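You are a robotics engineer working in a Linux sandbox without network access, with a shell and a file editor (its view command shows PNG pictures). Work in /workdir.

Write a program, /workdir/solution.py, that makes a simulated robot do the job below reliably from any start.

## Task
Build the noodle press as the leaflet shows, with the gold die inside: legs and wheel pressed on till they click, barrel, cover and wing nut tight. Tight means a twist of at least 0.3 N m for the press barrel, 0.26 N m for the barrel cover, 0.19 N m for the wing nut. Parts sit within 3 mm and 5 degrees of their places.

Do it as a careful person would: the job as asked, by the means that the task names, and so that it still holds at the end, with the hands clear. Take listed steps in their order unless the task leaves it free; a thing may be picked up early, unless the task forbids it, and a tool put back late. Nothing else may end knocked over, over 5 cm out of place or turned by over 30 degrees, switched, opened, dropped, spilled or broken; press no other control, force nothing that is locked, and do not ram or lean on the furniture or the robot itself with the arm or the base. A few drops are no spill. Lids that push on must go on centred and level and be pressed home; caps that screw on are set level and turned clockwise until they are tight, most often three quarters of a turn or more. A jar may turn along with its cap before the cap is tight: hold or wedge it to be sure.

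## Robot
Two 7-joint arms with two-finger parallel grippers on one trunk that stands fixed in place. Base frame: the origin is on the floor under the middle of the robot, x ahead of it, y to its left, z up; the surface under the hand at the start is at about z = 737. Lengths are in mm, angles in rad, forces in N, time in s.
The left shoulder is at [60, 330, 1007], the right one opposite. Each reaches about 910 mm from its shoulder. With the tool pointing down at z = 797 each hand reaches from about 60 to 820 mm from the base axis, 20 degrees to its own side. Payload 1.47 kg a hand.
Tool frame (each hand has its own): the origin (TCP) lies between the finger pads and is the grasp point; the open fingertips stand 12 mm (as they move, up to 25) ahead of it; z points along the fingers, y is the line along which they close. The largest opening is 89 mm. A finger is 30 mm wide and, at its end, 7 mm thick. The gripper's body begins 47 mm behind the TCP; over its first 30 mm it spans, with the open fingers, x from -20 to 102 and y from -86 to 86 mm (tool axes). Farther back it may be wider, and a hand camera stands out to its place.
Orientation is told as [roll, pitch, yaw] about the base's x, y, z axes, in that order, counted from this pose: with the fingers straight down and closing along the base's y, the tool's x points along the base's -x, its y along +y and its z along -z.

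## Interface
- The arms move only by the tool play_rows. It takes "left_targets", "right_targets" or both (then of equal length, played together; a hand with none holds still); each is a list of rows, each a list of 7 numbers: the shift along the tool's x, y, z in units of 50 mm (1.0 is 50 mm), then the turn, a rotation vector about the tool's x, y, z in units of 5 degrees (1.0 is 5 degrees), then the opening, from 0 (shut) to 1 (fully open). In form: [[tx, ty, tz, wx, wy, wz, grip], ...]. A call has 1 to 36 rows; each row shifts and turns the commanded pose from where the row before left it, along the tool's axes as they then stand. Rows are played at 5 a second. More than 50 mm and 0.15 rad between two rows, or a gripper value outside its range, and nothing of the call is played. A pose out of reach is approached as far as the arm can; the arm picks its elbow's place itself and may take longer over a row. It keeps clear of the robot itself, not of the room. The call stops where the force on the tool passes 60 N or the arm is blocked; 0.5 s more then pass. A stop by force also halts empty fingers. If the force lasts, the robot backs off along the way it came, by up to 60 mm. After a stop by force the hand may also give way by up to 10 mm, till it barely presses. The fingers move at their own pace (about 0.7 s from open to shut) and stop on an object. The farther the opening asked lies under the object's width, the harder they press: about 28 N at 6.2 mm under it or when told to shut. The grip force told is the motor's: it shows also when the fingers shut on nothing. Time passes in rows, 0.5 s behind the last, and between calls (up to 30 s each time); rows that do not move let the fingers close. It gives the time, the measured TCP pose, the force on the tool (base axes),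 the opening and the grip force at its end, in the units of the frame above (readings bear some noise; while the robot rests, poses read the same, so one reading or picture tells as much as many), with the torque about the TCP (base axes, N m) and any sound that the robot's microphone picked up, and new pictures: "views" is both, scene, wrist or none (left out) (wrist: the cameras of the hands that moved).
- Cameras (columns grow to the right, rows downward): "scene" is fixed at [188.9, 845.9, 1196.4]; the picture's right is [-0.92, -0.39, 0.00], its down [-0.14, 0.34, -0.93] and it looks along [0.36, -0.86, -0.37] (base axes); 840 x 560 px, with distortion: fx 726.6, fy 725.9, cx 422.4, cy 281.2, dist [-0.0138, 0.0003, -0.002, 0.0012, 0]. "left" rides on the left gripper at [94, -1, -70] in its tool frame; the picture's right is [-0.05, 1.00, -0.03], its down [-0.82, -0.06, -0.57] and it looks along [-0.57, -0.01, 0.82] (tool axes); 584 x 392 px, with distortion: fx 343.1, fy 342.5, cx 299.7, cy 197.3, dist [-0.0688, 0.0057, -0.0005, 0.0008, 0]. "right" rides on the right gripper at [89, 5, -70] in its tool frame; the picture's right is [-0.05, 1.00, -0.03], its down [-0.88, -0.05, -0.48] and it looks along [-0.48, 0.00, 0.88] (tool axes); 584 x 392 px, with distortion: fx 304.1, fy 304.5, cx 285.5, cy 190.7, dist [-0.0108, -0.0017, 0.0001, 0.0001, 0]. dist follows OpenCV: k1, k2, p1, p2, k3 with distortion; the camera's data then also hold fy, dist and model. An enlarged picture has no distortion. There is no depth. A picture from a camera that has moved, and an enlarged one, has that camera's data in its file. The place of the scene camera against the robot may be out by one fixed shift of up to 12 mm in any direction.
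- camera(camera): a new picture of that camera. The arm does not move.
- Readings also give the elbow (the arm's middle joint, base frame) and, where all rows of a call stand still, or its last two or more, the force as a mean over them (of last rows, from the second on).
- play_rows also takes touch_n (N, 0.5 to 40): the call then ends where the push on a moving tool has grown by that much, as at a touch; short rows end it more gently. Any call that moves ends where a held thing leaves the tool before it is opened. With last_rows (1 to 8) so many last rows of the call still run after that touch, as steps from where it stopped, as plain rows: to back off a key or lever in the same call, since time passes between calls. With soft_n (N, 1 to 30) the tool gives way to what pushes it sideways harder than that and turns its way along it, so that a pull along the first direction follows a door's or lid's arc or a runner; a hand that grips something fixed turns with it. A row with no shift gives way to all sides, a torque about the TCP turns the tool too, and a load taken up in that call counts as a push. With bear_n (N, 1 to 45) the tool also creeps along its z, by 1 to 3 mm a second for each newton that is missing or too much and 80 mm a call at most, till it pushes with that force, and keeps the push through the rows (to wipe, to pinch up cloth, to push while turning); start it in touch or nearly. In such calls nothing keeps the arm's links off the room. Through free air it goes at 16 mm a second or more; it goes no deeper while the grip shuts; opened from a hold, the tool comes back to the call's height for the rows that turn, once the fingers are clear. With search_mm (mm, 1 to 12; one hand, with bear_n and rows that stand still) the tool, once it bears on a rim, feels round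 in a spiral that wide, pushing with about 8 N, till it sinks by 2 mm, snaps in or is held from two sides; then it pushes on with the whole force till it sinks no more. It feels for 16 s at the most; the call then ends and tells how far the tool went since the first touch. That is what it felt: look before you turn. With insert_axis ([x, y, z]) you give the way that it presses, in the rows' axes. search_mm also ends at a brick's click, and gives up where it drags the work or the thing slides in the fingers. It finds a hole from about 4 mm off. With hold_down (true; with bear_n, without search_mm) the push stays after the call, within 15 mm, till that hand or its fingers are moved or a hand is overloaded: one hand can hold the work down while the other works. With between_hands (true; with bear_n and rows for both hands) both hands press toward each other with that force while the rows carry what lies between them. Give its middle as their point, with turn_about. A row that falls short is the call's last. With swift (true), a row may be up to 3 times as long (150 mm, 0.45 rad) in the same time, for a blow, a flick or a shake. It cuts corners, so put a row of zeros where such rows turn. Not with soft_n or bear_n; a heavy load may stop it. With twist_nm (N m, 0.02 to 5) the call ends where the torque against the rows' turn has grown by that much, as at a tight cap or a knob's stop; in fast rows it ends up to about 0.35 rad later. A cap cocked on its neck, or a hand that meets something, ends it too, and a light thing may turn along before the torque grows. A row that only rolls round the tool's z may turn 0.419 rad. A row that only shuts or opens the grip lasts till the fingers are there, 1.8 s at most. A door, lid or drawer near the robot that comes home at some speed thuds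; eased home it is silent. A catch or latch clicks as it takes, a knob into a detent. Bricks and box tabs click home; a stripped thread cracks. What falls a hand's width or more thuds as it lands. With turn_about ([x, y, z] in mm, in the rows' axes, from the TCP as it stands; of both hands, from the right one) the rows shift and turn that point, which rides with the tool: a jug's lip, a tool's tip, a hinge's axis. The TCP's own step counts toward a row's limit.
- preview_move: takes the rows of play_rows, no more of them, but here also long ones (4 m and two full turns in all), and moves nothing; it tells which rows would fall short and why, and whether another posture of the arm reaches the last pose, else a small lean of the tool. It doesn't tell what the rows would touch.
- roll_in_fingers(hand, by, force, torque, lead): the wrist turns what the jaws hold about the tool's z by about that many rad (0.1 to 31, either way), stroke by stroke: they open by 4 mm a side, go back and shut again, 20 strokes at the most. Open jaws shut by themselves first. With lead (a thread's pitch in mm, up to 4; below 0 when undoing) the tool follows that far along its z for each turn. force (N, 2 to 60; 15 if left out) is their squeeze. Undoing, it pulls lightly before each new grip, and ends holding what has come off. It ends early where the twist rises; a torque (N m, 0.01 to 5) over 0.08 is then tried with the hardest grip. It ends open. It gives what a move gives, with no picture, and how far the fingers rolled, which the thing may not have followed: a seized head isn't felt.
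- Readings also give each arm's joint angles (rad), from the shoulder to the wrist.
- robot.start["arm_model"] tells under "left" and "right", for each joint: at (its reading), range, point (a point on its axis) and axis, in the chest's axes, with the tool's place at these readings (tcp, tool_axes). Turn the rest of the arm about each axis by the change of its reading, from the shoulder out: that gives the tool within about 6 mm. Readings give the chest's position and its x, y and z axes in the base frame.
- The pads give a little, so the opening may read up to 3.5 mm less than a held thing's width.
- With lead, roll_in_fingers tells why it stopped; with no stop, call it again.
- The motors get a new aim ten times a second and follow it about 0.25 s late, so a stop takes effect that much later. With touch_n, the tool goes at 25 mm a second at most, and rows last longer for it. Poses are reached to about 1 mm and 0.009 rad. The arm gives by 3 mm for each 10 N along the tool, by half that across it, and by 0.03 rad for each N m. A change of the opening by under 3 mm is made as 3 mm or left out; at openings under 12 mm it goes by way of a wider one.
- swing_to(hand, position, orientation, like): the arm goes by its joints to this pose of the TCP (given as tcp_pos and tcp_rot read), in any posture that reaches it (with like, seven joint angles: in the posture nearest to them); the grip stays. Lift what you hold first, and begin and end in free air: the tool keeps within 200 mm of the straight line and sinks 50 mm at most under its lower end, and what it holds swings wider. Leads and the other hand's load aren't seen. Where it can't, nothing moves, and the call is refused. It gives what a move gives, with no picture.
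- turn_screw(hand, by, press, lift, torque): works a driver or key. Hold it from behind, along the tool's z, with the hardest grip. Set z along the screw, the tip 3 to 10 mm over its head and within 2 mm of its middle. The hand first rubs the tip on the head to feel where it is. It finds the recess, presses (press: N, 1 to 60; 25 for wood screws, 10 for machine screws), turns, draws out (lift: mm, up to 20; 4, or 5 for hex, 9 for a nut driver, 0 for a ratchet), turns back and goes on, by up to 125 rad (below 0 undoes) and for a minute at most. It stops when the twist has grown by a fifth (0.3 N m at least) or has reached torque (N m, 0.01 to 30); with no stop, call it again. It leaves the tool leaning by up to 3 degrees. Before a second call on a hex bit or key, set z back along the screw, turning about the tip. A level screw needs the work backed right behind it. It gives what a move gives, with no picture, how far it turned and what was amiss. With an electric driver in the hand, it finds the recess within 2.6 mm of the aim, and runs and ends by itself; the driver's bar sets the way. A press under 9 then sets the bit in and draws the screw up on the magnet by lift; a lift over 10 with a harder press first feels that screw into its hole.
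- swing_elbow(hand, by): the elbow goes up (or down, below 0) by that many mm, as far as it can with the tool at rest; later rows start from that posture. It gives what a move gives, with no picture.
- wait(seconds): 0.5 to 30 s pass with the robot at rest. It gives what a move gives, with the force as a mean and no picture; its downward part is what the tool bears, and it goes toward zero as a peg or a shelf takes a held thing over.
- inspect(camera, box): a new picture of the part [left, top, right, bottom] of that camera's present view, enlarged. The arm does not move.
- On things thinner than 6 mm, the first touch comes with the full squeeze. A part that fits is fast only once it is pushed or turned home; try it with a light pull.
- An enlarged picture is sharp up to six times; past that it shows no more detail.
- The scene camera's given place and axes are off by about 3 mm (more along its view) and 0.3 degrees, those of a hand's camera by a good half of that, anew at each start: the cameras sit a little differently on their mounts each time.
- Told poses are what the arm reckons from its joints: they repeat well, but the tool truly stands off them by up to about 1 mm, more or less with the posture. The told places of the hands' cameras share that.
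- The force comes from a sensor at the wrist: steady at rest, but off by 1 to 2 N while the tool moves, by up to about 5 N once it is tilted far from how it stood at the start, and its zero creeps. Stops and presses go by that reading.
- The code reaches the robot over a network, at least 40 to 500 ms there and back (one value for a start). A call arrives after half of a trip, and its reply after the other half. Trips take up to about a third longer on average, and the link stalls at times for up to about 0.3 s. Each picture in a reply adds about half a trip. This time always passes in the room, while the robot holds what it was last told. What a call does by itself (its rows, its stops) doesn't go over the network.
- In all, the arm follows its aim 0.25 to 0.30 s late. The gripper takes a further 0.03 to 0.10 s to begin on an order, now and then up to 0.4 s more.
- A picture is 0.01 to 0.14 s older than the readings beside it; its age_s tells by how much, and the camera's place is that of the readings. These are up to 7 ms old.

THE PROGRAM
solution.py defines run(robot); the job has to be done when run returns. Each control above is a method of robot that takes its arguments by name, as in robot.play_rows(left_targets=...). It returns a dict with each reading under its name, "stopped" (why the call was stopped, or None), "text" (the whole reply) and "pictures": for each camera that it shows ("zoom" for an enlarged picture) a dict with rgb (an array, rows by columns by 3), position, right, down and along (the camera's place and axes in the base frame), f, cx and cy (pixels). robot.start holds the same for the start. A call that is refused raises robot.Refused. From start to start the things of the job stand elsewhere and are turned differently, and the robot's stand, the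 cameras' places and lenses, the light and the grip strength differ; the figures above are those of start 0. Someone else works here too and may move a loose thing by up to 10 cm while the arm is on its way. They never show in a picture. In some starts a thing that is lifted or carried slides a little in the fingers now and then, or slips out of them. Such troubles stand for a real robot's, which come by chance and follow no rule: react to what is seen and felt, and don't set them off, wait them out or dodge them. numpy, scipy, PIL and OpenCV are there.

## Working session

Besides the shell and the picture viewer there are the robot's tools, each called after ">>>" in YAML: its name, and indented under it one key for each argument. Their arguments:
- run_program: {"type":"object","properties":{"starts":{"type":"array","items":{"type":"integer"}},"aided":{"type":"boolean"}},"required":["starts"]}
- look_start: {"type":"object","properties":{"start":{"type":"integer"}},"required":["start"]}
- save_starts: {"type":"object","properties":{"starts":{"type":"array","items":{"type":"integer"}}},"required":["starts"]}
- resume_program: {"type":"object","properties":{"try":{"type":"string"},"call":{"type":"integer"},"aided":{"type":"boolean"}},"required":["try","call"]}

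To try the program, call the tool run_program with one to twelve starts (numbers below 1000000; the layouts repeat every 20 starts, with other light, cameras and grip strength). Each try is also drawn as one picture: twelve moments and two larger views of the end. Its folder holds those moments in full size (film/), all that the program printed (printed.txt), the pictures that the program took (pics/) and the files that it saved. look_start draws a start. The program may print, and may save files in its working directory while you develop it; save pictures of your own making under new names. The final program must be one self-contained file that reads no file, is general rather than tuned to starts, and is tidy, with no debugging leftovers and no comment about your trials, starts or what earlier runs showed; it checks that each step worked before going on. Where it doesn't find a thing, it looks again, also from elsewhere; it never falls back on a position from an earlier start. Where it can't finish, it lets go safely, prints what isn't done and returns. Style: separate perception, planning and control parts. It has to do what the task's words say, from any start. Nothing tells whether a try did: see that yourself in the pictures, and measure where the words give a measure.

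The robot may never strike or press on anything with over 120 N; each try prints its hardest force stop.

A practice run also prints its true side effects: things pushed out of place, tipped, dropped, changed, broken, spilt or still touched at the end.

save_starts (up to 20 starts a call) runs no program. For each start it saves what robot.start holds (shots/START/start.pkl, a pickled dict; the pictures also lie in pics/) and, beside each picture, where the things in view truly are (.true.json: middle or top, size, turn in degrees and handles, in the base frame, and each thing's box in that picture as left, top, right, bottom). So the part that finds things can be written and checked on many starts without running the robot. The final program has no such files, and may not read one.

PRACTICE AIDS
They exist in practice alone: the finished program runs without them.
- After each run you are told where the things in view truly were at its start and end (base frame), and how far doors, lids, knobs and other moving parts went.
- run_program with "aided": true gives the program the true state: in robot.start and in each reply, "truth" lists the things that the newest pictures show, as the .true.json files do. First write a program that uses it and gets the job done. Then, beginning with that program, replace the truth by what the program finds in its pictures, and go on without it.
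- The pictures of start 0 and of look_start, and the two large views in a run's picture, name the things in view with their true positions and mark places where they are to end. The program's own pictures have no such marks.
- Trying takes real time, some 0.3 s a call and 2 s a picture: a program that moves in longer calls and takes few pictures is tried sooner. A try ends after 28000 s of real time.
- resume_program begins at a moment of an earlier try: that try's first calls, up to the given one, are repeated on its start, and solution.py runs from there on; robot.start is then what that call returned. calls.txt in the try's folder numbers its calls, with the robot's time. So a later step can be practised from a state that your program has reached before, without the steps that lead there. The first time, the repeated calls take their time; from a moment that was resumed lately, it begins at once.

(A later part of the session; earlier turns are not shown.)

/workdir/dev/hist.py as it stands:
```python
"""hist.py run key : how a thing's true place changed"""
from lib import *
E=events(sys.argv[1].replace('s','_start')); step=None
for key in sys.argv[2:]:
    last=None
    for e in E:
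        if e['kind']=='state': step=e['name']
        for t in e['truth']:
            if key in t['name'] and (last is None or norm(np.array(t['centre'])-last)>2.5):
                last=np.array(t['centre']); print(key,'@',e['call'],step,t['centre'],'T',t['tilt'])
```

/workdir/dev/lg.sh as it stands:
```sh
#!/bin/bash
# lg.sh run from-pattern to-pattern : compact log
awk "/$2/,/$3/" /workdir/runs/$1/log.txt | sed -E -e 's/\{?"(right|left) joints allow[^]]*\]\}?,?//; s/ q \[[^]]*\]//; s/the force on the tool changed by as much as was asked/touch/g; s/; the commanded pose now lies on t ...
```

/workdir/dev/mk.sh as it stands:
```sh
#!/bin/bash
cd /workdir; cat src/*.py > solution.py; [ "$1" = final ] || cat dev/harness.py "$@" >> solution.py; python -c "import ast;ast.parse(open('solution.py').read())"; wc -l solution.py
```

>>> run_program:
  starts: [88,92,93,95,96,98,105,111]
  aided: true

```text
start 88: the program ran to its end; ended at 1407 s after 722 calls; force stops 0; side effects: none; picture: runs/025_start88/film.png
truly, at the start (base frame, mm): catch bowl middle [687.0, 291.0, 755.0], turned 180.0 degrees; collar plate middle [578.0, 82.0, 763.0], turned -18.0 degrees; gold noodle die middle [482.0, -315.0, 756.0], turned -85.0 degrees; sealing ring middle [521.0, 210.0, 754.0], turned -85.0 degrees; press piston middle [721.0, -398.0, 803.0], turned 6.0 degrees; washer middle [567.0, -331.0, 752.0], turned 99.0 degrees; white noodle die middle [486.0, -238.0, 756.0], turned 2.0 degrees; black noodle die middle [484.0, -396.0, 756.0], turned 44.0 degrees; press leg middle [443.0, 138.0, 783.0], turned -25.0 degrees; press leg middle [447.0, 92.0, 783.0], turned 110.0 degrees; press leg middle [451.0, 46.0, 783.0], turned -116.0 degrees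; press leg middle [455.0, 0.0, 783.0], turned -85.0 degrees; press barrel middle [652.0, -290.0, 784.0], turned -56.0 degrees; barrel cover middle [660.0, -429.0, 755.0], turned 112.0 degrees; hand wheel middle [589.0, -396.0, 753.0], turned 125.0 degrees; wing nut middle [591.0, -272.0, 750.0], turned 129.0 degrees
truly, at the end (base frame, mm): catch bowl middle [592.0, -96.0, 772.0], turned 50.0 degrees; collar plate middle [593.0, -95.0, 821.0], turned 4.0 degrees; sealing ring middle [594.0, -95.0, 834.0], turned -55.0 degrees; press piston middle [593.0, -95.0, 898.0], turned 72.0 degrees; washer middle [593.0, -95.0, 943.0], turned 104.0 degrees; white noodle die middle [568.0, -186.0, 761.0], turned -4.0 degrees; black noodle die middle [634.0, -181.0, 761.0], turned -16.0 degrees; press leg middle [634.0, -47.0, 783.0], turned -57.0 degrees; press leg middle [545.0, -55.0, 783.0], turned 44.0 degrees; press leg middle [552.0, -144.0, 783.0], turned -140.0 degrees; press leg middle [641.0, -136.0, 783.0], turned 178.0 degrees; press barrel middle [593.0, -95.0, 860.0], turned -130.0 degrees; barrel cover middle [593.0, -95.0, 902.0], turned 128.0 degrees; hand wheel middle [593.0, -95.0, 931.0], turned 153.0 degrees; wing nut middle [593.0, -95.0, 954.0], turned -139.0 degrees
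clock 1406.8 real 4263 calls 722 tight [0.58, 1.01, 0.59] ['relay wing nut']

start 92: the program ran to its end; ended at 1527 s after 676 calls; force stops 0; side effects: none; picture: runs/025_start92/film.png
truly, at the start (base frame, mm): catch bowl middle [683.0, 196.0, 777.0], turned -164.0 degrees; collar plate middle [619.0, 51.0, 781.0], turned 121.0 degrees; gold noodle die middle [468.0, -356.0, 773.0], turned -87.0 degrees; sealing ring middle [528.0, 199.0, 771.0], turned -87.0 degrees; press piston middle [718.0, -388.0, 823.0], turned -90.0 degrees; washer middle [558.0, -376.0, 769.0], turned -98.0 degrees; white noodle die middle [464.0, -283.0, 773.0], turned -87.0 degrees; black noodle die middle [472.0, -430.0, 773.0], turned -87.0 degrees; press leg middle [443.0, 125.0, 802.0], turned 131.0 degrees; press leg middle [445.0, 76.0, 802.0], turned -87.0 degrees; press leg middle [448.0, 27.0, 802.0], turned 13.0 degrees; press leg middle [450.0, -22.0, 802.0], turned 65.0 degrees; press barrel middle [671.0, -303.0, 789.0], turned 174.0 degrees; barrel cover middle [706.0, -473.0, 772.0], turned 7.0 degrees; hand wheel middle [540.0, -477.0, 770.0], turned -79.0 degrees; wing nut middle [421.0, -197.0, 767.0], turned 97.0 degrees
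truly, at the end (base frame, mm): catch bowl middle [594.0, -127.0, 791.0], turned 138.0 degrees; collar plate middle [593.0, -128.0, 842.0], turned 93.0 degrees; sealing ring middle [593.0, -128.0, 856.0], turned -88.0 degrees; press piston middle [593.0, -128.0, 924.0], turned -16.0 degrees; washer middle [592.0, -128.0, 972.0], turned -138.0 degrees; white noodle die middle [563.0, -224.0, 779.0], turned -91.0 degrees; black noodle die middle [635.0, -220.0, 779.0], turned -127.0 degrees; press leg middle [644.0, -172.0, 802.0], turned 31.0 degrees; press leg middle [549.0, -177.0, 802.0], turned -124.0 degrees; press leg middle [545.0, -83.0, 802.0], turned 16.0 degrees; press leg middle [639.0, -78.0, 802.0], turned 38.0 degrees; press barrel middle [593.0, -128.0, 884.0], turned -130.0 degrees; barrel cover middle [593.0, -128.0, 928.0], turned -95.0 degrees; hand wheel middle [593.0, -128.0, 959.0], turned -48.0 degrees; wing nut middle [593.0, -128.0, 984.0], turned 53.0 degrees
clock 1526.8 real 4324 calls 676 tight [0.59, 0.55, 0.51] ['cover@398: it slipped out of the fingers', 'relay wing nut']

start 93: the program ran to its end; ended at 1725 s after 767 calls; force stops 0; side effects: none; picture: runs/025_start93/film.png
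truly, at the start (base frame, mm): catch bowl middle [548.0, 267.0, 772.0], turned -79.0 degrees; collar plate middle [491.0, 120.0, 776.0], turned 177.0 degrees; gold noodle die middle [380.0, -291.0, 768.0], turned -87.0 degrees; sealing ring middle [442.0, 247.0, 766.0], turned -87.0 degrees; press piston middle [583.0, -325.0, 817.0], turned 124.0 degrees; washer middle [467.0, -311.0, 764.0], turned -104.0 degrees; white noodle die middle [377.0, -219.0, 768.0], turned -87.0 degrees; black noodle die middle [387.0, -353.0, 768.0], turned 40.0 degrees; press leg middle [331.0, 183.0, 793.0], turned -30.0 degrees; press leg middle [361.0, 129.0, 796.0], turned -142.0 degrees; press leg middle [363.0, 81.0, 796.0], turned 29.0 degrees; press leg middle [365.0, 34.0, 796.0], turned 154.0 degrees; press barrel middle [533.0, -259.0, 784.0], turned 69.0 degrees; barrel cover middle [612.0, -426.0, 767.0], turned 65.0 degrees; hand wheel middle [471.0, -413.0, 765.0], turned -13.0 degrees; wing nut middle [329.0, -165.0, 762.0], turned -74.0 degrees
truly, at the end (base frame, mm): catch bowl middle [503.0, -71.0, 785.0], turned -126.0 degrees; collar plate middle [504.0, -70.0, 835.0], turned -178.0 degrees; sealing ring middle [503.0, -70.0, 848.0], turned -126.0 degrees; press piston middle [504.0, -69.0, 914.0], turned 162.0 degrees; washer middle [504.0, -70.0, 961.0], turned -81.0 degrees; white noodle die middle [473.0, -163.0, 774.0], turned -45.0 degrees; press leg middle [551.0, -114.0, 796.0], turned -150.0 degrees; press leg middle [460.0, -118.0, 796.0], turned -173.0 degrees; press leg middle [456.0, -26.0, 796.0], turned -44.0 degrees; press leg middle [547.0, -22.0, 796.0], turned 117.0 degrees; press barrel middle [504.0, -70.0, 875.0], turned 175.0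 degrees; barrel cover middle [504.0, -70.0, 918.0], turned -27.0 degrees; hand wheel middle [504.0, -69.0, 949.0], turned 27.0 degrees; wing nut middle [504.0, -69.0, 972.0], turned -119.0 degrees; napkin middle [602.0, 446.0, 761.0], its own corners [[633.0, 489.0, 764.0], [697.0, 367.0, 754.0], [549.0, 387.0, 746.0], [506.0, 530.0, 746.0]], 25% lying open
clock 1724.6 real 4770 calls 767 tight [0.44, 0.35, 0.52] ['white die@93: it slipped out of the fingers', 'cover@431: it slipped out of the fingers', 'relay wing nut']

start 95: the program ran to its end; ended at 1373 s after 734 calls; force stops 0; side effects: none; picture: runs/025_start95/film.png
truly, at the start (base frame, mm): catch bowl middle [584.0, 221.0, 772.0], turned -63.0 degrees; collar plate middle [553.0, 94.0, 776.0], turned -159.0 degrees; gold noodle die middle [415.0, -331.0, 768.0], turned -88.0 degrees; sealing ring middle [483.0, 217.0, 765.0], turned -88.0 degrees; press piston middle [613.0, -373.0, 817.0], turned -137.0 degrees; washer middle [504.0, -352.0, 763.0], turned -77.0 degrees; white noodle die middle [413.0, -258.0, 768.0], turned -88.0 degrees; black noodle die middle [418.0, -404.0, 768.0], turned -88.0 degrees; press leg middle [398.0, 146.0, 796.0], turned -88.0 degrees; press leg middle [400.0, 97.0, 796.0], turned -88.0 degrees; press leg middle [402.0, 48.0, 796.0], turned 167.0 degrees; press leg middle [403.0, 0.0, 796.0], turned 138.0 degrees; press barrel middle [580.0, -306.0, 797.0], turned -85.0 degrees; barrel cover middle [612.0, -436.0, 767.0], turned -86.0 degrees; hand wheel middle [520.0, -439.0, 765.0], turned -91.0 degrees; wing nut middle [359.0, -267.0, 754.0], turned 90.0 degrees
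truly, at the end (base frame, mm): catch bowl middle [545.0, -107.0, 785.0], turned -63.0 degrees; collar plate middle [544.0, -108.0, 836.0], turned -178.0 degrees; sealing ring middle [544.0, -108.0, 850.0], turned -156.0 degrees; press piston middle [545.0, -108.0, 917.0], turned -168.0 degrees; washer middle [545.0, -108.0, 964.0], turned -60.0 degrees; white noodle die middle [513.0, -202.0, 774.0], turned -43.0 degrees; black noodle die middle [584.0, -199.0, 774.0], turned -43.0 degrees; press leg middle [497.0, -62.0, 797.0], turned -170.0 degrees; press leg middle [500.0, -155.0, 797.0], turned -118.0 degrees; press leg middle [590.0, -59.0, 797.0], turned 142.0 degrees; press leg middle [593.0, -152.0, 797.0], turned 34.0 degrees; press barrel middle [544.0, -108.0, 877.0], turned 15.0 degrees; barrel cover middle [544.0, -108.0, 921.0], turned 143.0 degrees; hand wheel middle [545.0, -108.0, 952.0], turned -38.0 degrees; wing nut middle [545.0, -108.0, 976.0], turned -117.0 degrees
clock 1372.8 real 4666 calls 734 tight [0.58, 0.69, 0.38] ['relay wing nut']

start 96: the program ran to its end; ended at 1413 s after 748 calls; force stops 0; side effects: none; picture: runs/025_start96/film.png
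truly, at the start (base frame, mm): catch bowl middle [526.0, -520.0, 768.0], turned -83.0 degrees; collar plate middle [611.0, 56.0, 772.0], turned 137.0 degrees; gold noodle die middle [445.0, -375.0, 764.0], turned -90.0 degrees; sealing ring middle [533.0, 180.0, 762.0], turned -90.0 degrees; press piston middle [701.0, -442.0, 815.0], turned -59.0 degrees; washer middle [534.0, -400.0, 760.0], turned 98.0 degrees; white noodle die middle [445.0, -301.0, 764.0], turned -90.0 degrees; black noodle die middle [447.0, -440.0, 764.0], turned -95.0 degrees; press leg middle [444.0, 110.0, 793.0], turned -71.0 degrees; press leg middle [444.0, 61.0, 793.0], turned 4.0 degrees; press leg middle [418.0, 9.0, 790.0], turned 100.0 degrees; press leg middle [444.0, -38.0, 793.0], turned -16.0 degrees; press barrel middle [636.0, -348.0, 780.0], turned -95.0 degrees; barrel cover middle [630.0, -488.0, 763.0], turned -92.0 degrees; hand wheel middle [411.0, 177.0, 761.0], turned 156.0 degrees; wing nut middle [430.0, -242.0, 758.0], turned 176.0 degrees
truly, at the end (base frame, mm): catch bowl middle [584.0, -151.0, 782.0], turned -39.0 degrees; collar plate middle [584.0, -151.0, 834.0], turned 89.0 degrees; sealing ring middle [585.0, -151.0, 848.0], turned -158.0 degrees; press piston middle [584.0, -151.0, 916.0], turned 20.0 degrees; washer middle [585.0, -151.0, 964.0], turned -171.0 degrees; white noodle die middle [549.0, -246.0, 770.0], turned -113.0 degrees; press leg middle [537.0, -199.0, 793.0], turned -115.0 degrees; press leg middle [537.0, -104.0, 793.0], turned -66.0 degrees; press leg middle [632.0, -199.0, 793.0], turned -22.0 degrees; press leg middle [632.0, -104.0, 793.0], turned -16.0 degrees; press barrel middle [584.0, -151.0, 875.0], turned 109.0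 degrees; barrel cover middle [584.0, -151.0, 920.0], turned -19.0 degrees; hand wheel middle [584.0, -151.0, 952.0], turned 127.0 degrees; wing nut middle [584.0, -151.0, 976.0], turned 135.0 degrees
clock 1413.1 real 4339 calls 748 tight [0.55, 0.7, 0.41] ['white die@88: it slipped out of the fingers', 'white die@89: it slipped out of the fingers', 'relay wing nut']

start 98: the program ran to its end; ended at 1338 s after 666 calls; force stops 0; side effects: none; picture: runs/025_start98/film.png
truly, at the start (base frame, mm): catch bowl middle [351.0, 322.0, 762.0], turned -10.0 degrees; collar plate middle [535.0, 169.0, 766.0], turned -63.0 degrees; gold noodle die middle [378.0, -204.0, 758.0], turned -103.0 degrees; sealing ring middle [479.0, 320.0, 756.0], turned -92.0 degrees; press piston middle [556.0, -278.0, 806.0], turned 139.0 degrees; washer middle [455.0, -225.0, 754.0], turned -101.0 degrees; white noodle die middle [375.0, -128.0, 758.0], turned -92.0 degrees; black noodle die middle [369.0, -268.0, 758.0], turned -92.0 degrees; press leg middle [367.0, 263.0, 783.0], turned -12.0 degrees; press leg middle [390.0, 212.0, 786.0], turned 9.0 degrees; press leg middle [388.0, 165.0, 786.0], turned 78.0 degrees; press leg middle [386.0, 119.0, 786.0], turned 146.0 degrees; press barrel middle [522.0, -190.0, 774.0], turned -164.0 degrees; barrel cover middle [585.0, -339.0, 757.0], turned 42.0 degrees; hand wheel middle [459.0, -309.0, 755.0], turned 38.0 degrees; wing nut middle [458.0, -164.0, 758.0], turned -92.0 degrees
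truly, at the end (base frame, mm): catch bowl middle [513.0, 7.0, 775.0], turned -154.0 degrees; collar plate middle [513.0, 7.0, 824.0], turned -93.0 degrees; sealing ring middle [512.0, 7.0, 837.0], turned -176.0 degrees; press piston middle [513.0, 7.0, 901.0], turned 179.0 degrees; washer middle [513.0, 7.0, 946.0], turned -35.0 degrees; white noodle die middle [475.0, -81.0, 764.0], turned -57.0 degrees; black noodle die middle [542.0, -84.0, 764.0], turned -66.0 degrees; press leg middle [555.0, -40.0, 786.0], turned -126.0 degrees; press leg middle [466.0, -36.0, 786.0], turned -14.0 degrees; press leg middle [470.0, 53.0, 786.0], turned 141.0 degrees; press leg middle [559.0, 49.0, 786.0], turned 118.0 degrees; press barrel middle [513.0, 7.0, 863.0], turned 117.0 degrees; barrel cover middle [513.0, 7.0, 905.0], turned -4.0 degrees; hand wheel middle [513.0, 7.0, 935.0], turned 82.0 degrees; wing nut middle [513.0, 7.0, 958.0], turned -137.0 degrees
clock 1337.6 real 3935 calls 666 tight [0.99, 0.75, 0.43] []

start 105: the program ran to its end; ended at 1400 s after 812 calls; force stops 0; side effects: none; picture: runs/025_start105/film.png
truly, at the start (base frame, mm): catch bowl middle [499.0, 404.0, 761.0], turned -124.0 degrees; collar plate middle [660.0, 244.0, 765.0], turned 43.0 degrees; gold noodle die middle [532.0, -186.0, 757.0], turned -87.0 degrees; sealing ring middle [594.0, 364.0, 755.0], turned -87.0 degrees; press piston middle [707.0, -241.0, 807.0], turned -59.0 degrees; washer middle [621.0, -206.0, 753.0], turned -106.0 degrees; white noodle die middle [526.0, -126.0, 757.0], turned 121.0 degrees; black noodle die middle [535.0, -259.0, 757.0], turned -87.0 degrees; press leg middle [510.0, 292.0, 786.0], turned -9.0 degrees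; press leg middle [512.0, 243.0, 786.0], turned -87.0 degrees; press leg middle [492.0, 195.0, 783.0], turned -74.0 degrees; press leg middle [516.0, 146.0, 786.0], turned 46.0 degrees; press barrel middle [730.0, -173.0, 787.0], turned -132.0 degrees; barrel cover middle [736.0, -312.0, 756.0], turned 132.0 degrees; hand wheel middle [633.0, -290.0, 754.0], turned 106.0 degrees; wing nut middle [466.0, -17.0, 742.0], turned -2.0 degrees
truly, at the end (base frame, mm): catch bowl middle [658.0, 40.0, 775.0], turned -158.0 degrees; collar plate middle [657.0, 39.0, 826.0], turned 3.0 degrees; sealing ring middle [658.0, 40.0, 840.0], turned -163.0 degrees; press piston middle [658.0, 39.0, 907.0], turned -112.0 degrees; washer middle [658.0, 40.0, 954.0], turned 46.0 degrees; white noodle die middle [627.0, -54.0, 763.0], turned -142.0 degrees; press leg middle [609.0, 85.0, 786.0], turned -54.0 degrees; press leg middle [613.0, -9.0, 786.0], turned 3.0 degrees; press leg middle [703.0, 89.0, 786.0], turned -80.0 degrees; press leg middle [707.0, -5.0, 786.0], turned -14.0 degrees; press barrel middle [657.0, 39.0, 867.0], turned -93.0 degrees; barrel cover middle [657.0, 39.0, 911.0], turned 50.0 degrees; hand wheel middle [658.0, 39.0, 942.0], turned -127.0 degrees; wing nut middle [658.0, 39.0, 966.0], turned 27.0 degrees
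clock 1399.5 real 4947 calls 812 tight [0.6, 0.85, 0.55] ['relay wing nut']

start 111: the program ran to its end; ended at 1444 s after 674 calls; force stops 0; side effects: none; picture: runs/025_start111/film.png
truly, at the start (base frame, mm): catch bowl middle [643.0, 331.0, 754.0], turned 107.0 degrees; collar plate middle [555.0, 154.0, 762.0], turned 12.0 degrees; gold noodle die middle [447.0, -280.0, 755.0], turned -84.0 degrees; sealing ring middle [474.0, 252.0, 752.0], turned -84.0 degrees; press piston middle [619.0, -296.0, 802.0], turned 118.0 degrees; washer middle [534.0, -294.0, 750.0], turned 102.0 degrees; white noodle die middle [439.0, -210.0, 755.0], turned -84.0 degrees; black noodle die middle [455.0, -350.0, 755.0], turned -84.0 degrees; press leg middle [397.0, 178.0, 782.0], turned -84.0 degrees; press leg middle [402.0, 131.0, 782.0], turned 46.0 degrees; press leg middle [387.0, 72.0, 779.0], turned -8.0 degrees; press leg middle [412.0, 37.0, 782.0], turned -84.0 degrees; press barrel middle [611.0, -229.0, 770.0], turned 168.0 degrees; barrel cover middle [663.0, -392.0, 754.0], turned -136.0 degrees; hand wheel middle [547.0, -398.0, 752.0], turned 130.0 degrees; wing nut middle [360.0, -114.0, 742.0], turned -129.0 degrees
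truly, at the end (base frame, mm): catch bowl middle [555.0, -56.0, 771.0], turned 115.0 degrees; collar plate middle [555.0, -56.0, 821.0], turned 6.0 degrees; sealing ring middle [554.0, -56.0, 834.0], turned -92.0 degrees; press piston middle [554.0, -56.0, 898.0], turned 156.0 degrees; washer middle [554.0, -55.0, 944.0], turned 159.0 degrees; white noodle die middle [531.0, -149.0, 760.0], turned -50.0 degrees; black noodle die middle [598.0, -141.0, 760.0], turned -23.0 degrees; press leg middle [595.0, -6.0, 782.0], turned -119.0 degrees; press leg middle [515.0, -106.0, 782.0], turned 48.0 degrees; press leg middle [505.0, -16.0, 782.0], turned -89.0 degrees; press leg middle [605.0, -96.0, 782.0], turned 135.0 degrees; press barrel middle [555.0, -56.0, 860.0], turned -153.0 degrees; barrel cover middle [555.0, -56.0, 902.0], turned -66.0 degrees; hand wheel middle [554.0, -56.0, 932.0], turned -176.0 degrees; wing nut middle [554.0, -56.0, 956.0], turned -123.0 degrees
clock 1443.6 real 4750 calls 674 tight [0.72, 0.66, 0.38] []
```

```bash
cd /workdir; export OMP_NUM_THREADS=1 OPENBLAS_NUM_THREADS=1; for s in 93 96 105; do python dev/hist.py 025s$s black | tail -1; done; for d in runs/025_*; do echo -n "$(basename $d) "; grep -o "'heard': '[^']*'" $d/log.txt | sort | uniq -c | tr '\n' ' ' | tr -s ' '; echo " tamp $(grep -c 'tamp call' $d/log.txt) tug $(grep -c 'tug call' $d/log.txt) oor $(grep -c '^  \..*out of' $d/log.txt)"; done; cat dev/tq.sh; dev/lg.sh 025_start93 '== cover tighten' '== wheel' | grep -B14 'screw True' | sed -E 's/ \[[^]]*\] \[[^]]* ([^] ]*)\] F/ \1 F/' | cut -c1-120;  dev/lg.sh 025_start88 '== cover tighten' '== wheel' | grep -B7 'screw True' | sed -E 's/ \[[^]]*\] \[[^]]* ([^] ]*)\] F/ \1 F/' | cut -c1-120
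```

```text
black @ 79 black die [543.0, -160.0, 774.0] T 0
black @ 76 black die [619.0, -246.0, 770.0] T 0
black @ 79 black die [697.0, -51.0, 763.0] T 0
025_start105  5 'heard': 'snap'  tamp 1 tug 0 oor 4
025_start111  5 'heard': 'snap'  tamp 0 tug 0 oor 0
025_start88  5 'heard': 'snap'  tamp 1 tug 0 oor 0
025_start92  5 'heard': 'snap' 1 'heard': 'thud'  tamp 0 tug 0 oor 0
025_start93  5 'heard': 'snap'  tamp 1 tug 0 oor 0
025_start95  5 'heard': 'snap'  tamp 1 tug 0 oor 0
025_start96  5 'heard': 'snap'  tamp 1 tug 0 oor 0
025_start98  5 'heard': 'snap'  tamp 1 tug 0 oor 0
#!/bin/bash
# tq.sh run from to : z torques
dev/lg.sh $1 "$2" "$3" | awk '/screw/{print " |"} /^  \./{match($0,/T \[[^]]*\]/); split(substr($0,RSTART+3,RLENGTH-4),a," "); printf "%s%s ",a[3],($0~/twist_nm/)?(($0~/ST|stopped/)?"S":"R"):""}'; echo
  . 518 1143.3 l 2 1.379 F [0.0 -0.1 1.0] T [-0.01 -0.01 0.23] w 56.3 27.7 
  . 519 1144.7 l 2 1.342 F [0.0 -0.6 0.7] T [0.03 -0.03 0.26] w 56.3 27.3 
  . 520 1146.0 l 2 1.312 F [0.2 -0.9 1.0] T [0.03 -0.02 0.27] w 56.3 27.9 
  . 521 1147.4 l 2 1.287 F [1.8 -2.7 1.0] T [0.02 -0.02 0.30] w 56.3 27.3 
  . 522 1148.8 l 2 1.252 F [2.0 -3.0 0.9] T [0.02 0.00 0.33] w 56.3 27.7 
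  . 523 1150.1 l 2 1.225 F [2.0 -3.0 0.9] T [0.02 -0.02 0.35] w 56.3 27.8 
  . 524 1151.5 l 2 1.189 F [2.2 -2.9 0.7] T [0.00 0.01 0.34] w 56.3 28.1 
  . 525 1153.0 l 2 1.157 F [2.1 -2.8 0.7] T [0.00 -0.07 0.30] w 56.3 27.8 
  . 526 1154.3 l 2 1.127 F [2.3 -3.0 0.7] T [0.00 -0.01 0.34] w 56.3 27.9 
  . 527 1155.6 l 2 1.098 F [1.1 0.3 0.7] T [0.08 -0.04 0.33] w 56.3 27.6 
  . 528 1157.0 l 2 1.068 F [3.0 -1.0 0.9] T [0.01 -0.06 0.30] w 56.3 28.1 
  . 529 1158.4 l 2 1.031 F [2.7 -1.4 0.8] T [-0.04 -0.12 0.18] w 56.3 27.7 
  . 530 1159.8 l 2 0.999 F [3.2 -1.1 0.8] T [-0.01 -0.06 0.21] w 56.1 27.1 
  . 531 1161.1 l 2 0.963 F [2.9 -1.6 0.9] T [0.00 -0.06 0.07] w 56.1 26.4 
 screw True 0.35
  . 477 912.1 r 2 -2.967 F [0.5 -0.4 -0.5] T [0.01 0.05 0.27] w 54.5 28.1 
  . 478 913.2 r 2 -2.997 F [0.3 -0.3 -0.3] T [0.02 0.04 0.30] w 54.5 28.6 
  . 479 914.3 r 2 -3.026 F [0.2 -0.4 -0.2] T [0.06 0.03 0.31] w 54.5 28.0 
  . 480 915.5 r 2 -3.063 F [0.1 -0.1 -0.1] T [0.03 0.02 0.32] w 54.5 28.3 
  . 481 916.6 r 2 -3.089 F [0.2 0.0 -0.2] T [0.00 0.03 0.33] w 54.5 28.0 
  . 482 917.8 r 2 -3.121 F [0.4 -0.4 -0.1] T [0.02 0.05 0.32] w 54.5 28.2 
  . 483 918.9 r 2 -3.135 F [0.7 -1.1 -0.2] T [0.03 0.02 1.01] w 54.5 27.6 
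 screw True 1.01
```

```bash
cd /workdir && dev/mk.sh final && python dev/lint.py; wc -l solution.py; ls runs | tail -12; grep '^  \..*out of' runs/025_start105/log.txt
```

```text
2118 solution.py
undefined set()
unused ['__call__', '__matmul__']
long []
attrs {'get', 'argmax', 'min', 'all', 'prod', 'ravel', 'astype', 'append', 'tolist', 'items', 'mean', 'remove', 'reshape', 'update', 'pop', 'as_rotvec', 'from_matrix', 'T', 'query', 'sum', 'max', 'as_euler', 'transpose', 'as_matrix', 'from_rotvec', 'from_euler', 'any', 'Refused', 'values', 'suppress', 'join'}
2118 solution.py
024_start81
024_start85
024_start90
024_start94
025_start105
025_start111
025_start88
025_start92
025_start93
025_start95
025_start96
025_start98
  . 709 1170.3 play l 18 [651.0 42.1 1047.2] [0.000 0.006 -2.262] F [0.3 0.6 -0.2] T [-0.09 0.03 0.01] w 25.7 0.2 q [0.4 1.0 0.4 0.3 -0.4 1.9 1.4] {'left hand out of reach, approached as far as the arm can': 'row 16 (row 16: the arm is stretched; short by 7.0 mm and 0.0 rad)', "left joints allow a turn about the tool's z of": [4.538, -1.745]}
  . 804 1384.7 play l 15 touch_n=8 [656.4 40.4 1034.4] [-0.002 -0.003 -3.070] F [0.8 0.4 -0.8] T [-0.06 0.10 0.01] w 46.7 0.1 q [0.5 1.0 0.0 0.4 -0.0 1.8 0.5] {'left hand out of reach, approached as far as the arm can': 'row 11 (row 11: the arm is stretched; short by 6.0 mm and 0.0 rad)', "left joints allow a turn about the tool's z of": [3.665, -2.618]}
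  . 810 1395.7 play r 14 [550.7 -258.5 1030.9] [-0.407 -0.393 2.661] F [0.1 -0.1 0.4] T [-0.01 -0.02 -0.01] w 88.8 0.1 q [0.3 1.9 -2.6 1.7 -2.9 3.0 0.9] {'right hand out of reach, approached as far as the arm can': "row 9 (row 9: the arm would meet the robot's body; short by 33.0 mm and 0.122 rad)", "right joints allow a turn about the tool's z of": [0.0, -4.538]}
  . 811 1396.6 play r 6 [550.9 -258.3 1031.1] [-0.407 -0.393 2.661] F [0.1 -0.1 0.5] T [-0.02 -0.03 -0.01] w 88.8 0.1 q [0.3 1.9 -2.6 1.7 -2.9 3.0 0.9] {'right hand out of reach, approached as far as the arm can': "row 1 (row 1: the arm would meet the robot's body; short by 34.0 mm and 0.0 rad)", "right joints allow a turn about the tool's z of": [0.0, -4.538]}
```

```bash
cd /workdir && cat src/00*.py src/10*.py
```

```text
"""Builds the noodle press with two arms.

The file has five parts: geometry (shapes of the kit), perception (fitting those shapes to edges in
the hand cameras' pictures), planning (reach, clearance and grasps), control (guarded arm moves) and
the job (the leaflet's steps, each one checked). Lengths are in mm, angles in rad, forces in N.
"""
import contextlib
import itertools
from dataclasses import dataclass, field, replace
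from functools import cached_property

import cv2
import numpy as np
from scipy import ndimage
from scipy.spatial import cKDTree
from scipy.spatial.transform import Rotation

# ======================================================================================
# Geometry
# ======================================================================================

X, Y, Z = np.eye(3)
DEG = np.pi / 180
DOWN = np.diag([-1.0, 1.0, -1.0])
HANDS = ("left", "right")
OTHER = {"left": "right", "right": "left"}
SIDE = {"left": 1, "right": -1}
norm = np.linalg.norm


def unit(v):
    return v / (norm(v, axis=-1, keepdims=True) + 1e-12)


def wrap(angle, period=2 * np.pi):
    return (angle + period / 2) % period - period / 2


def heading(v):
    return np.arctan2(v[1], v[0])


def level(angle):
    """The level unit vector with this heading."""
    return np.array([np.cos(angle), np.sin(angle), 0.0])


def angle_between(a, b):
    return np.arctan2(norm(np.cross(a, b)), a @ b)


def turn(vector):
    return cv2.Rodrigues(np.asarray(vector, float))[0]


def turn_vector(matrix):
    return Rotation.from_matrix(matrix).as_rotvec()


def turn_onto(a, b):
    """The smallest turn that takes direction a to direction b."""
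    return turn(unit(np.cross(a, b)) * angle_between(a, b))


def square_grid(reach, step):
    line = np.arange(-round(reach / step), round(reach / step) + 1) * step
    return np.stack(np.meshgrid(line, line), -1).reshape(-1, 2)


@dataclass(frozen=True, eq=False)
class Pose:
    p: np.ndarray = field(default_factory=lambda: np.zeros(3))
    R: np.ndarray = field(default_factory=lambda: np.eye(3))

    def __call__(self, points):
        return np.asarray(points) @ self.R.T + self.p

    def __matmul__(self, other):
        return Pose(self(other.p), self.R @ other.R)

    @property
    def axis(self):
        return self.R[:, 2]

    def inverse(self):
        return Pose(-self.p @ self.R, self.R.T)

    def local(self, points):
        return (np.asarray(points) - self.p) @ self.R

    def shifted(self, by):
        return Pose(self.p + by, self.R)

    def backed(self, by):
        return self.shifted(-by * self.axis)

    def turned(self, matrix, about):
        return Pose(about + matrix @ (self.p - about), matrix @ self.R)


class Lathe:
    """A solid of revolution about z, given by its closed (radius, height) profile."""

    def __init__(self, profile, at=(0, 0)):
        self.profile = np.array(profile, float)
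        self.at = np.array([*at, 0.0])
        self.rims = [(r, h) for r, h in self.profile if r > 0]
        self.r, self.h = self.profile.T
        self.dr, self.dh = (np.roll(self.profile, -1, 0) - self.profile).T

    def creases(self, step):
        for r, h in self.rims:
            a = np.linspace(0, 2 * np.pi, max(16, int(2 * np.pi * r / step)), endpoint=False) + r + h
            yield self.at + np.c_[r * np.cos(a), r * np.sin(a), h + 0 * a], np.c_[-np.sin(a), np.cos(a), 0 * a]

    def skin(self, step):
        section = [(r + t * dr, h + t * dh) for r, h, dr, dh in zip(self.r, self.h, self.dr, self.dh)
                   for t in np.arange(0, 1, step / max(step, np.hypot(dr, dh)))]
        return np.vstack([points for points, _ in Lathe(section, self.at[:2]).creases(step)])

    def outlines(self, eye, step):
        eye = eye - self.at
        for r, h, dr, dh in zip(self.r, self.h, self.dr, self.dh):
            if abs(dh) < 4 or r <= 0:
                continue
            c = (r + dr * (eye[2] - h) / dh) / (np.hypot(*eye[:2]) + 1e-9)
            count = max(2, int(abs(dh) / step))
            for side in (-1, 1) if abs(c) < 0.95 else ():
                out = level(heading(eye) + side * np.arccos(c))
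                run = dr * out + dh * Z
                yield (self.at + r * out + h * Z + np.outer((np.arange(count) + 0.5) / count, run),
                       np.tile(unit(run), (count, 1)))

    def blocks(self, points, rays):
        """Which of the rays from these points run into the solid."""
        o = points - self.at
        dh = np.where(np.abs(self.dh) < 1e-3, 1e-3, self.dh)
        slope = self.dr / dh
        rise = o[:, 2:] - self.h
        r0, r1 = self.r + slope * rise, slope * rays[:, 2:]
        a = (rays[:, :2] ** 2).sum(1)[:, None] - r1 ** 2
        b = (o * rays)[:, :2].sum(1)[:, None] - r0 * r1
        square = b * b - a * ((o[:, :2] ** 2).sum(1)[:, None] - r0 ** 2)
        hit = np.zeros(len(o), bool)
        for sign in (-1, 1):
            t = (sign * np.sqrt(np.abs(square)) - b) / (a + 1e-12)
            along = (rise + t * rays[:, 2:]) / dh
            hit |= ((square > 0) & (t > 0.2) & (along >= 0) & (along <= 1)).any(1)
        return hit


class Slab:
    """A convex anticlockwise outline with round holes, drawn out from low to high along a frame's z."""

    def __init__(self, outline, low, high, holes=(), frame=Pose()):
        self.outline, self.low, self.high = np.array(outline, float), low, high
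        self.holes, self.frame = holes, frame
        self.sides = np.roll(self.outline, -1, 0) - self.outline

    def creases(self, step):
        for h in (self.low, self.high):
            for corner, side in zip(self.outline, self.sides):
                count = max(1, int(norm(side) / step))
                flat = corner + np.outer((np.arange(count) + 0.5) / count, side)
                yield (self.frame(np.c_[flat, np.full(count, h)]),
                       np.tile(self.frame.R[:, :2] @ unit(side), (count, 1)))
            for x, y, r in self.holes:
                for points, tangents in Lathe([(r, h)], (x, y)).creases(step / 3):
                    yield self.frame(points), tangents @ self.frame.R.T

    def outlines(self, eye, step):
        return ()

    def covers(self, flat):
        inward = unit(self.sides[:, ::-1] * [-1, 1])
        inside = (flat @ inward.T > (self.outline * inward).sum(1)).all(1)
        for x, y, r in self.holes:
            inside &= norm(flat - (x, y), axis=1) > r
        return inside

    def skin(self, step):
        flat = square_grid(np.abs(self.outline).max(), step)
        flat = flat[self.covers(flat)]
        top = self.frame(np.c_[flat, np.full(len(flat), self.high)])
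        return np.vstack([top, *(points for points, _ in self.creases(step))])

    def blocks(self, points, rays):
        o, d = self.frame.local(points), rays @ self.frame.R
        hit = np.zeros(len(o), bool)
        for h in np.linspace(self.low, self.high, 4):
            t = (h - o[:, 2]) / (d[:, 2] + 1e-12)
            hit |= (t > 0.2) & self.covers(o[:, :2] + t[:, None] * d[:, :2])
        return hit


class Strokes:
    """Straight edges with no body behind them."""

    def __init__(self, ends):
        self.ends = np.array(ends, float)

    def creases(self, step):
        for a, b in self.ends:
            points = np.linspace(a, b, int(norm(b - a) / step) + 1)
            yield points, np.tile(unit(b - a), (len(points), 1))

    def skin(self, step):
        return self.ends[:, 0]

    def outlines(self, eye, step):
        return ()

    def blocks(self, points, rays):
        return np.zeros(len(points), bool)


def rounded_box(x0, x1, y0, y1, radius):
    centres = [(x1 - radius, y1 - radius), (x0 + radius, y1 - radius),
               (x0 + radius, y0 + radius), (x1 - radius, y0 + radius)]
    return [np.array(c) + radius * level((k + i / 4) * np.pi / 2)[:2] for k, c in enumerate(centres) for i in range(5)]


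class Shape:
    """A part's solids in kit units, standing on z = 0.

    It looks the same after each period of spin (0: round); lying is its tilt when it rests on its side.
    """

    def __init__(self, solids, step, period=0.0, lying=None):
        self.solids, self.step, self.period, self.lying = solids, step, period, lying
        self.creases = [c for solid in solids for c in solid.creases(step)]
        self.corners = np.vstack([points for points, _ in self.creases])
        self.skin = np.vstack([solid.skin(4) for solid in solids])
        self.radius = norm(self.corners[:, :2], axis=1).max()
        self.height = self.corners[:, 2].max()
        self.middle = np.round((self.corners.min(0) + self.corners.max(0)) / 2 * (1, 1, 10)) / (1, 1, 10)
        self.extent = norm(self.corners - self.middle, axis=1).max()


@dataclass(frozen=True, eq=False)
class Thing:
    """A shape at a pose; scale is the kit's mm per unit, and score tells how well pictures bear it out."""
    shape: Shape
    pose: Pose
    scale: float
    score: float = 0.0

    def point(self, local):
        return self.pose(np.asarray(local, float) * self.scale)

    def at(self, pose):
        return replace(self, pose=pose)

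    def shifted(self, by):
        return self.at(self.pose.shifted(by))

    def upright(self):
        return self.at(self.pose.turned(turn_onto(self.pose.axis, Z), self.middle))

    @cached_property
    def middle(self):
        return self.point(self.shape.middle)

    @cached_property
    def corners(self):
        return self.point(self.shape.corners)

    @property
    def extent(self):
        return self.shape.extent * np.max(self.scale)

    @property
    def tilt(self):
        return angle_between(self.pose.axis, Z)

    def hides(self, points, eye):
        """Which points this thing hides from the eye."""
        rays = unit(eye - points)
        toward = self.middle - points
        near = (toward * toward).sum(1) - (toward * rays).sum(1) ** 2 < (self.extent + 1) ** 2
        hidden = np.zeros(len(points), bool)
        if near.any():
            o, d = self.pose.local(points[near]) / self.scale, unit(rays[near] @ self.pose.R / self.scale)
            hidden[near] = np.any([solid.blocks(o, d) for solid in self.shape.solids], 0)
        return hidden

    def edges(self, eye, others=(), most=2000):
        """Points and tangents of the edges that show from the eye, in kit units."""
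        local_eye = self.pose.local(eye) / self.scale
        lines = self.shape.creases + [o for s in self.shape.solids for o in s.outlines(local_eye, self.shape.step)]
        points, tangents = (np.vstack(column) for column in zip(*lines))
        thin = max(1, len(points) // most)
        points, tangents = points[::thin], tangents[::thin]
        for thing in (self, *others):
            shown = ~thing.hides(self.point(points), eye)
            points, tangents = points[shown], tangents[shown]
        return points, tangents




EDGEWISE = Pose(R=np.c_[X, Z, -Y])
CORNERS = [(40, 40), (-40, 40), (40, -40), (-40, -40)]
POCKETS = [(79.7, 29.9), (79.7, -29.9)]
BOARD = np.array([(-323, -157, -20.2), (340, 98.6, -11.7)])
BASE_BLOCK = np.array([(-63.75, -57.85, -11), (105.3, 57.85, 0)])


def spun(angle):
    return Pose(R=turn(Z * angle))


def tube(inner, outer, low, high, at=(0, 0)):
    return Lathe([(inner, low), (outer, low), (outer, high), (inner, high)], at)


BASE = Shape([Slab(rounded_box(*BASE_BLOCK.T[:2].ravel(), 10), -11, 0, [(*c, 5.1) for c in CORNERS]),
              tube(22.7, 24.5, 0, 3.5), *[tube(19.7, 22.6, 0, 2.9, at) for at in POCKETS]], 3, 2 * np.pi)
DIE = Shape([Lathe([(0, 0), (18.3, 0), (19, 0.7), (19, 9.2), (18.3, 10), (0, 10)])], 1.5)
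BOWL = Shape([Lathe([(0, 0), (21.4, 0), (21.4, 4.2), (31.5, 19.9), (31.5, 28.8), (30.8, 29.5), (29.2, 29.5),
                     (28.9, 28.9), (28.9, 19.45), (19.1, 4.6), (0, 4.6)])], 2)
LEG = Shape([Lathe([(0, 0), (3.55, 0), (4.55, 1), (4.55, 8.9), (6.55, 8.9), (6.55, 58.5), (2.95, 58.5),
                    (2.95, 65.7), (1.9, 66.9), (0, 66.9)])], 1, lying=90 * DEG)
PLATE = Shape([Slab(rounded_box(-49.85, 49.85, -49.85, 49.85, 8.3), 0, 4.5,
                    [(*c, 3.7) for c in CORNERS] + [(0, 0, 16.6)]),
               Lathe([(16.6, 4.5), (24.2, 4.5), (24.2, 16.2), (23.7, 17), (20.4, 17), (19.6, 16.2),
                      (19.6, 13.2), (16.6, 13.2)])], 2.5, np.pi / 2)
RING = Shape([Lathe([(19.5, 0), (23.7, 0), (23.7, 6.2), (20.4, 6.2), (19.5, 5.3)])], 1.5)
BARREL = Shape([Lathe([(25, 0), (27.4, 0), (27.4, 18.85), (26.95, 19.95), (21.25, 19.95), (21.25, 72.3),
                       (20.55, 73), (18.6, 73), (17.7, 72.1), (17.7, 17), (25, 17)])], 2, lying=96.6 * DEG)
PISTON = Shape([Lathe([(0, 0), (17, 0), (17, 11), (16.4, 11.65), (5.3, 11.65), (5.3, 74.9), (3.3, 74.9),
                       (3.3, 106.9), (2.55, 107.9), (0, 107.9)])], 1.2, lying=98 * DEG)
COVER = Shape([Lathe([(21.6, 0), (24.6, 0), (24.6, 12.7), (24, 13.4), (10.05, 13.4), (10.05, 21.25),
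                      (9.45, 21.85), (6.1, 21.85), (5.6, 21.25), (5.6, 10), (21.6, 10)])], 1.5)
WHEEL = Shape([Lathe([(30.4, 0.45), (33, 0.45), (34.9, 2.65), (34.9, 6.8), (33, 9), (30.4, 9), (28.3, 6.8),
                      (28.3, 2.65)]),
               Lathe([(3.7, 0), (11.6, 0), (11.6, 17.3), (10.9, 18.2), (4.8, 18.2), (3.7, 17)]),
               *[Slab(rounded_box(11.6, 28.3, -2.85, 2.85, 0)[::5], 1.95, 7.1, frame=spun(k * np.pi / 2))
                 for k in range(4)]], 2, np.pi / 2)
RIM_HEIGHT = 4.7
WASHER = Shape([Lathe([(3.67, 0), (9.92, 0), (9.92, 2.3), (9.62, 2.6), (4.17, 2.6), (3.67, 2.1)])], 0.8)
HUB_RADIUS = 6.6
WING = [(6.5, 2.75), (12.1, 5.95), (15.3, 12.55), (13.8, 17.3), (9.2, 16.6), (5.45, 8.25)]
NUT = Shape([tube(4.1, HUB_RADIUS, 0, 8.5), *[Slab(WING, -1.63, 1.63, frame=spun(a * DEG) @ EDGEWISE)
                                              for a in (90, -90)]], 0.8, np.pi, lying=90 * DEG)
TIPPED = 118.5 * DEG
STANDS = Shape([
    Slab(rounded_box(-243, -73, -128, -105, 0)[::5], -11.7, 0.1),
    *[Slab(rounded_box(x - 4, x + 4, -21, 62, 0)[::5], -11.7, -1.6) for x in (-191, -133)],
    *[tube(0, 12.5, -11.7, -5, (x, -116.4)) for x in (125, 187.5, 250)],
    *[tube(0, r, -11.7, top, (x, -41.5)) for x in (154.5, 208.4) for r, top in ((6.6, -5), (3, 1))],
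    tube(0, 19.5, -11.7, -5, (-278.8, -41.5))], 3)

FULL_OPENING = 88.8
FINGER = Shape([Slab(rounded_box(-15.5, 15.5, -0.3, 7.5, 0)[::5], -15, 0),
                Slab(rounded_box(-15.5, 15.5, -70, 0, 0)[::5], -7.5, 0.3, frame=EDGEWISE),
                Slab(rounded_box(-14, 14, -70, -14, 0)[::5], -11, -7.5, frame=EDGEWISE),
                Slab(rounded_box(-17, 17, -70, -37, 0)[::5], -32, -11, frame=EDGEWISE)], 10)
FINGER_OUTLINE = np.array([[(-16, 0.33, -33), (-16, 0.33, -5)], [(-11.7, 0.33, -0.05), (10.4, 0.33, -0.05)],
                           [(13.45, 3.1, 0.03), (13.45, 6.4, 0.03)], [(14.45, 7.38, -3.5), (14.45, 7.38, -11.5)],
                           [(11.8, 10.36, -17.5), (11.8, 10.43, -33)]])


def fingertip(opening):
    """How far the fingertips stand ahead of the TCP; they swing on 55 mm links."""
    return np.sqrt(55 ** 2 - (opening / 2 - 8.935) ** 2) - 30.04


@dataclass(frozen=True)
class Grip:
    """Where a shape is taken: at a radius, between two heights.

    Soft and thin parts are squeezed by a few mm only. Fingertips that come within graze mm of the ground go right
    down. The part may drop by some mm into its seat, so that the fingers stay clear.
    """
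    radius: float
    low: float
    high: float
    squeeze: float = FULL_OPENING
    graze: float = 3.0
    drop: float = 1.2


GRIPS = {DIE: Grip(19, 0.7, 9.2), BOWL: Grip(31.5, 19.9, 28.8), LEG: Grip(6.55, 25, 58.5), PLATE: Grip(24.2, 6, 16.2),
         RING: Grip(23.7, 0, 6.2, squeeze=2.3), BARREL: Grip(21.25, 26, 72), PISTON: Grip(5.3, 50, 74.9),
         COVER: Grip(24.6, 0, 12.7), WHEEL: Grip(11.6, 8, 17.3),
         WASHER: Grip(9.92, 0.9, 2.6, squeeze=2.3, drop=3.6), NUT: Grip(15.5, 10, 15.5, graze=6, drop=0)}


@dataclass(frozen=True)
class Hue:
    """Bounds on one channel of a part's colour against the board; they have some leeway against other ground."""
    channel: int
    low: float = -np.inf
    high: float = np.inf
    leeway: float = 0.4

    def excess(self, tones, on_board):
        beyond = max(self.low - tones[self.channel], tones[self.channel] - self.high)
        return max(0.0, beyond - (0.0 if on_board else self.leeway))


RED, STEELY, BLUE = Hue(0, low=0.25), Hue(0, high=0, leeway=0.15), Hue(0, high=-0.35, leeway=0.15)
GREY, GOLDEN = Hue(1, low=0.22), Hue(1, high=-0.25, leeway=0)
BRIGHT, DARK = Hue(2, low=0.3), Hue(2, high=-0.4)


@dataclass(frozen=True)
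class Step:
    """One part's place in the press.

    The seat is given in the kit units of the first part named in on; a second one there gives the axis. The part
    first meets the press entry units above the seat, and may be let go slack mm above it. A part with a thread goes
    travel units below the seat until it is tight by twist N m; brace names the part that would turn along with it.
    """
    name: str
    shape: Shape
    on: tuple
    seat: tuple
    entry: float
    slack: float
    hues: tuple = ()
    clicks: bool = False
    twist: float = 0.0
    travel: float = 0.0
    brace: str = None


STEPS = {step.name: step for step in (
    Step("black die", DIE, ("base",), (*POCKETS[0], 0), 2.9, 2.2, (GREY, DARK)),
    Step("white die", DIE, ("base",), (*POCKETS[1], 0), 2.9, 2.2, (GREY, BRIGHT)),
    Step("bowl", BOWL, ("base",), (0, 0, 0), 3.5, 2.3),
    *(Step(f"leg {k + 1}", LEG, ("base",), (*at, -8.9), 8.9, 4.5, clicks=True) for k, at in enumerate(CORNERS)),
    Step("collar plate", PLATE, ("base",), (0, 0, 49.8), 8.4, 2.2, (RED,)),
    Step("gold die", DIE, ("collar plate",), (0, 0, 13.2), 3.8, 2, (GOLDEN,)),
    Step("sealing ring", RING, ("collar plate", "gold die"), (0, 0, 17), 6.2, 5.5, (BLUE,)),
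    Step("barrel", BARREL, ("collar plate",), (0, 0, 13.5), 9.7, 2.5, twist=0.3, travel=6.5),
    Step("piston", PISTON, ("barrel",), (0, 0, 17), 56, 8),
    Step("cover", COVER, ("barrel", "piston"), (0, 0, 69.6), 55.4, 2.5, (GOLDEN,), twist=0.26, travel=6.5),
    Step("wheel", WHEEL, ("cover", "piston"), (0, 0, 28.5), 33.3, 7, (DARK,), clicks=True),
    Step("washer", WASHER, ("wheel",), (0, 0, 18.2), 14.8, 6, (GREY, STEELY)),
    Step("wing nut", NUT, ("wheel",), (0, 0, 26.2), 7.1, 4, (GOLDEN,), twist=0.19, travel=5.4, brace="wheel"))}
SPARE_DIES = ("black die", "white die")
```

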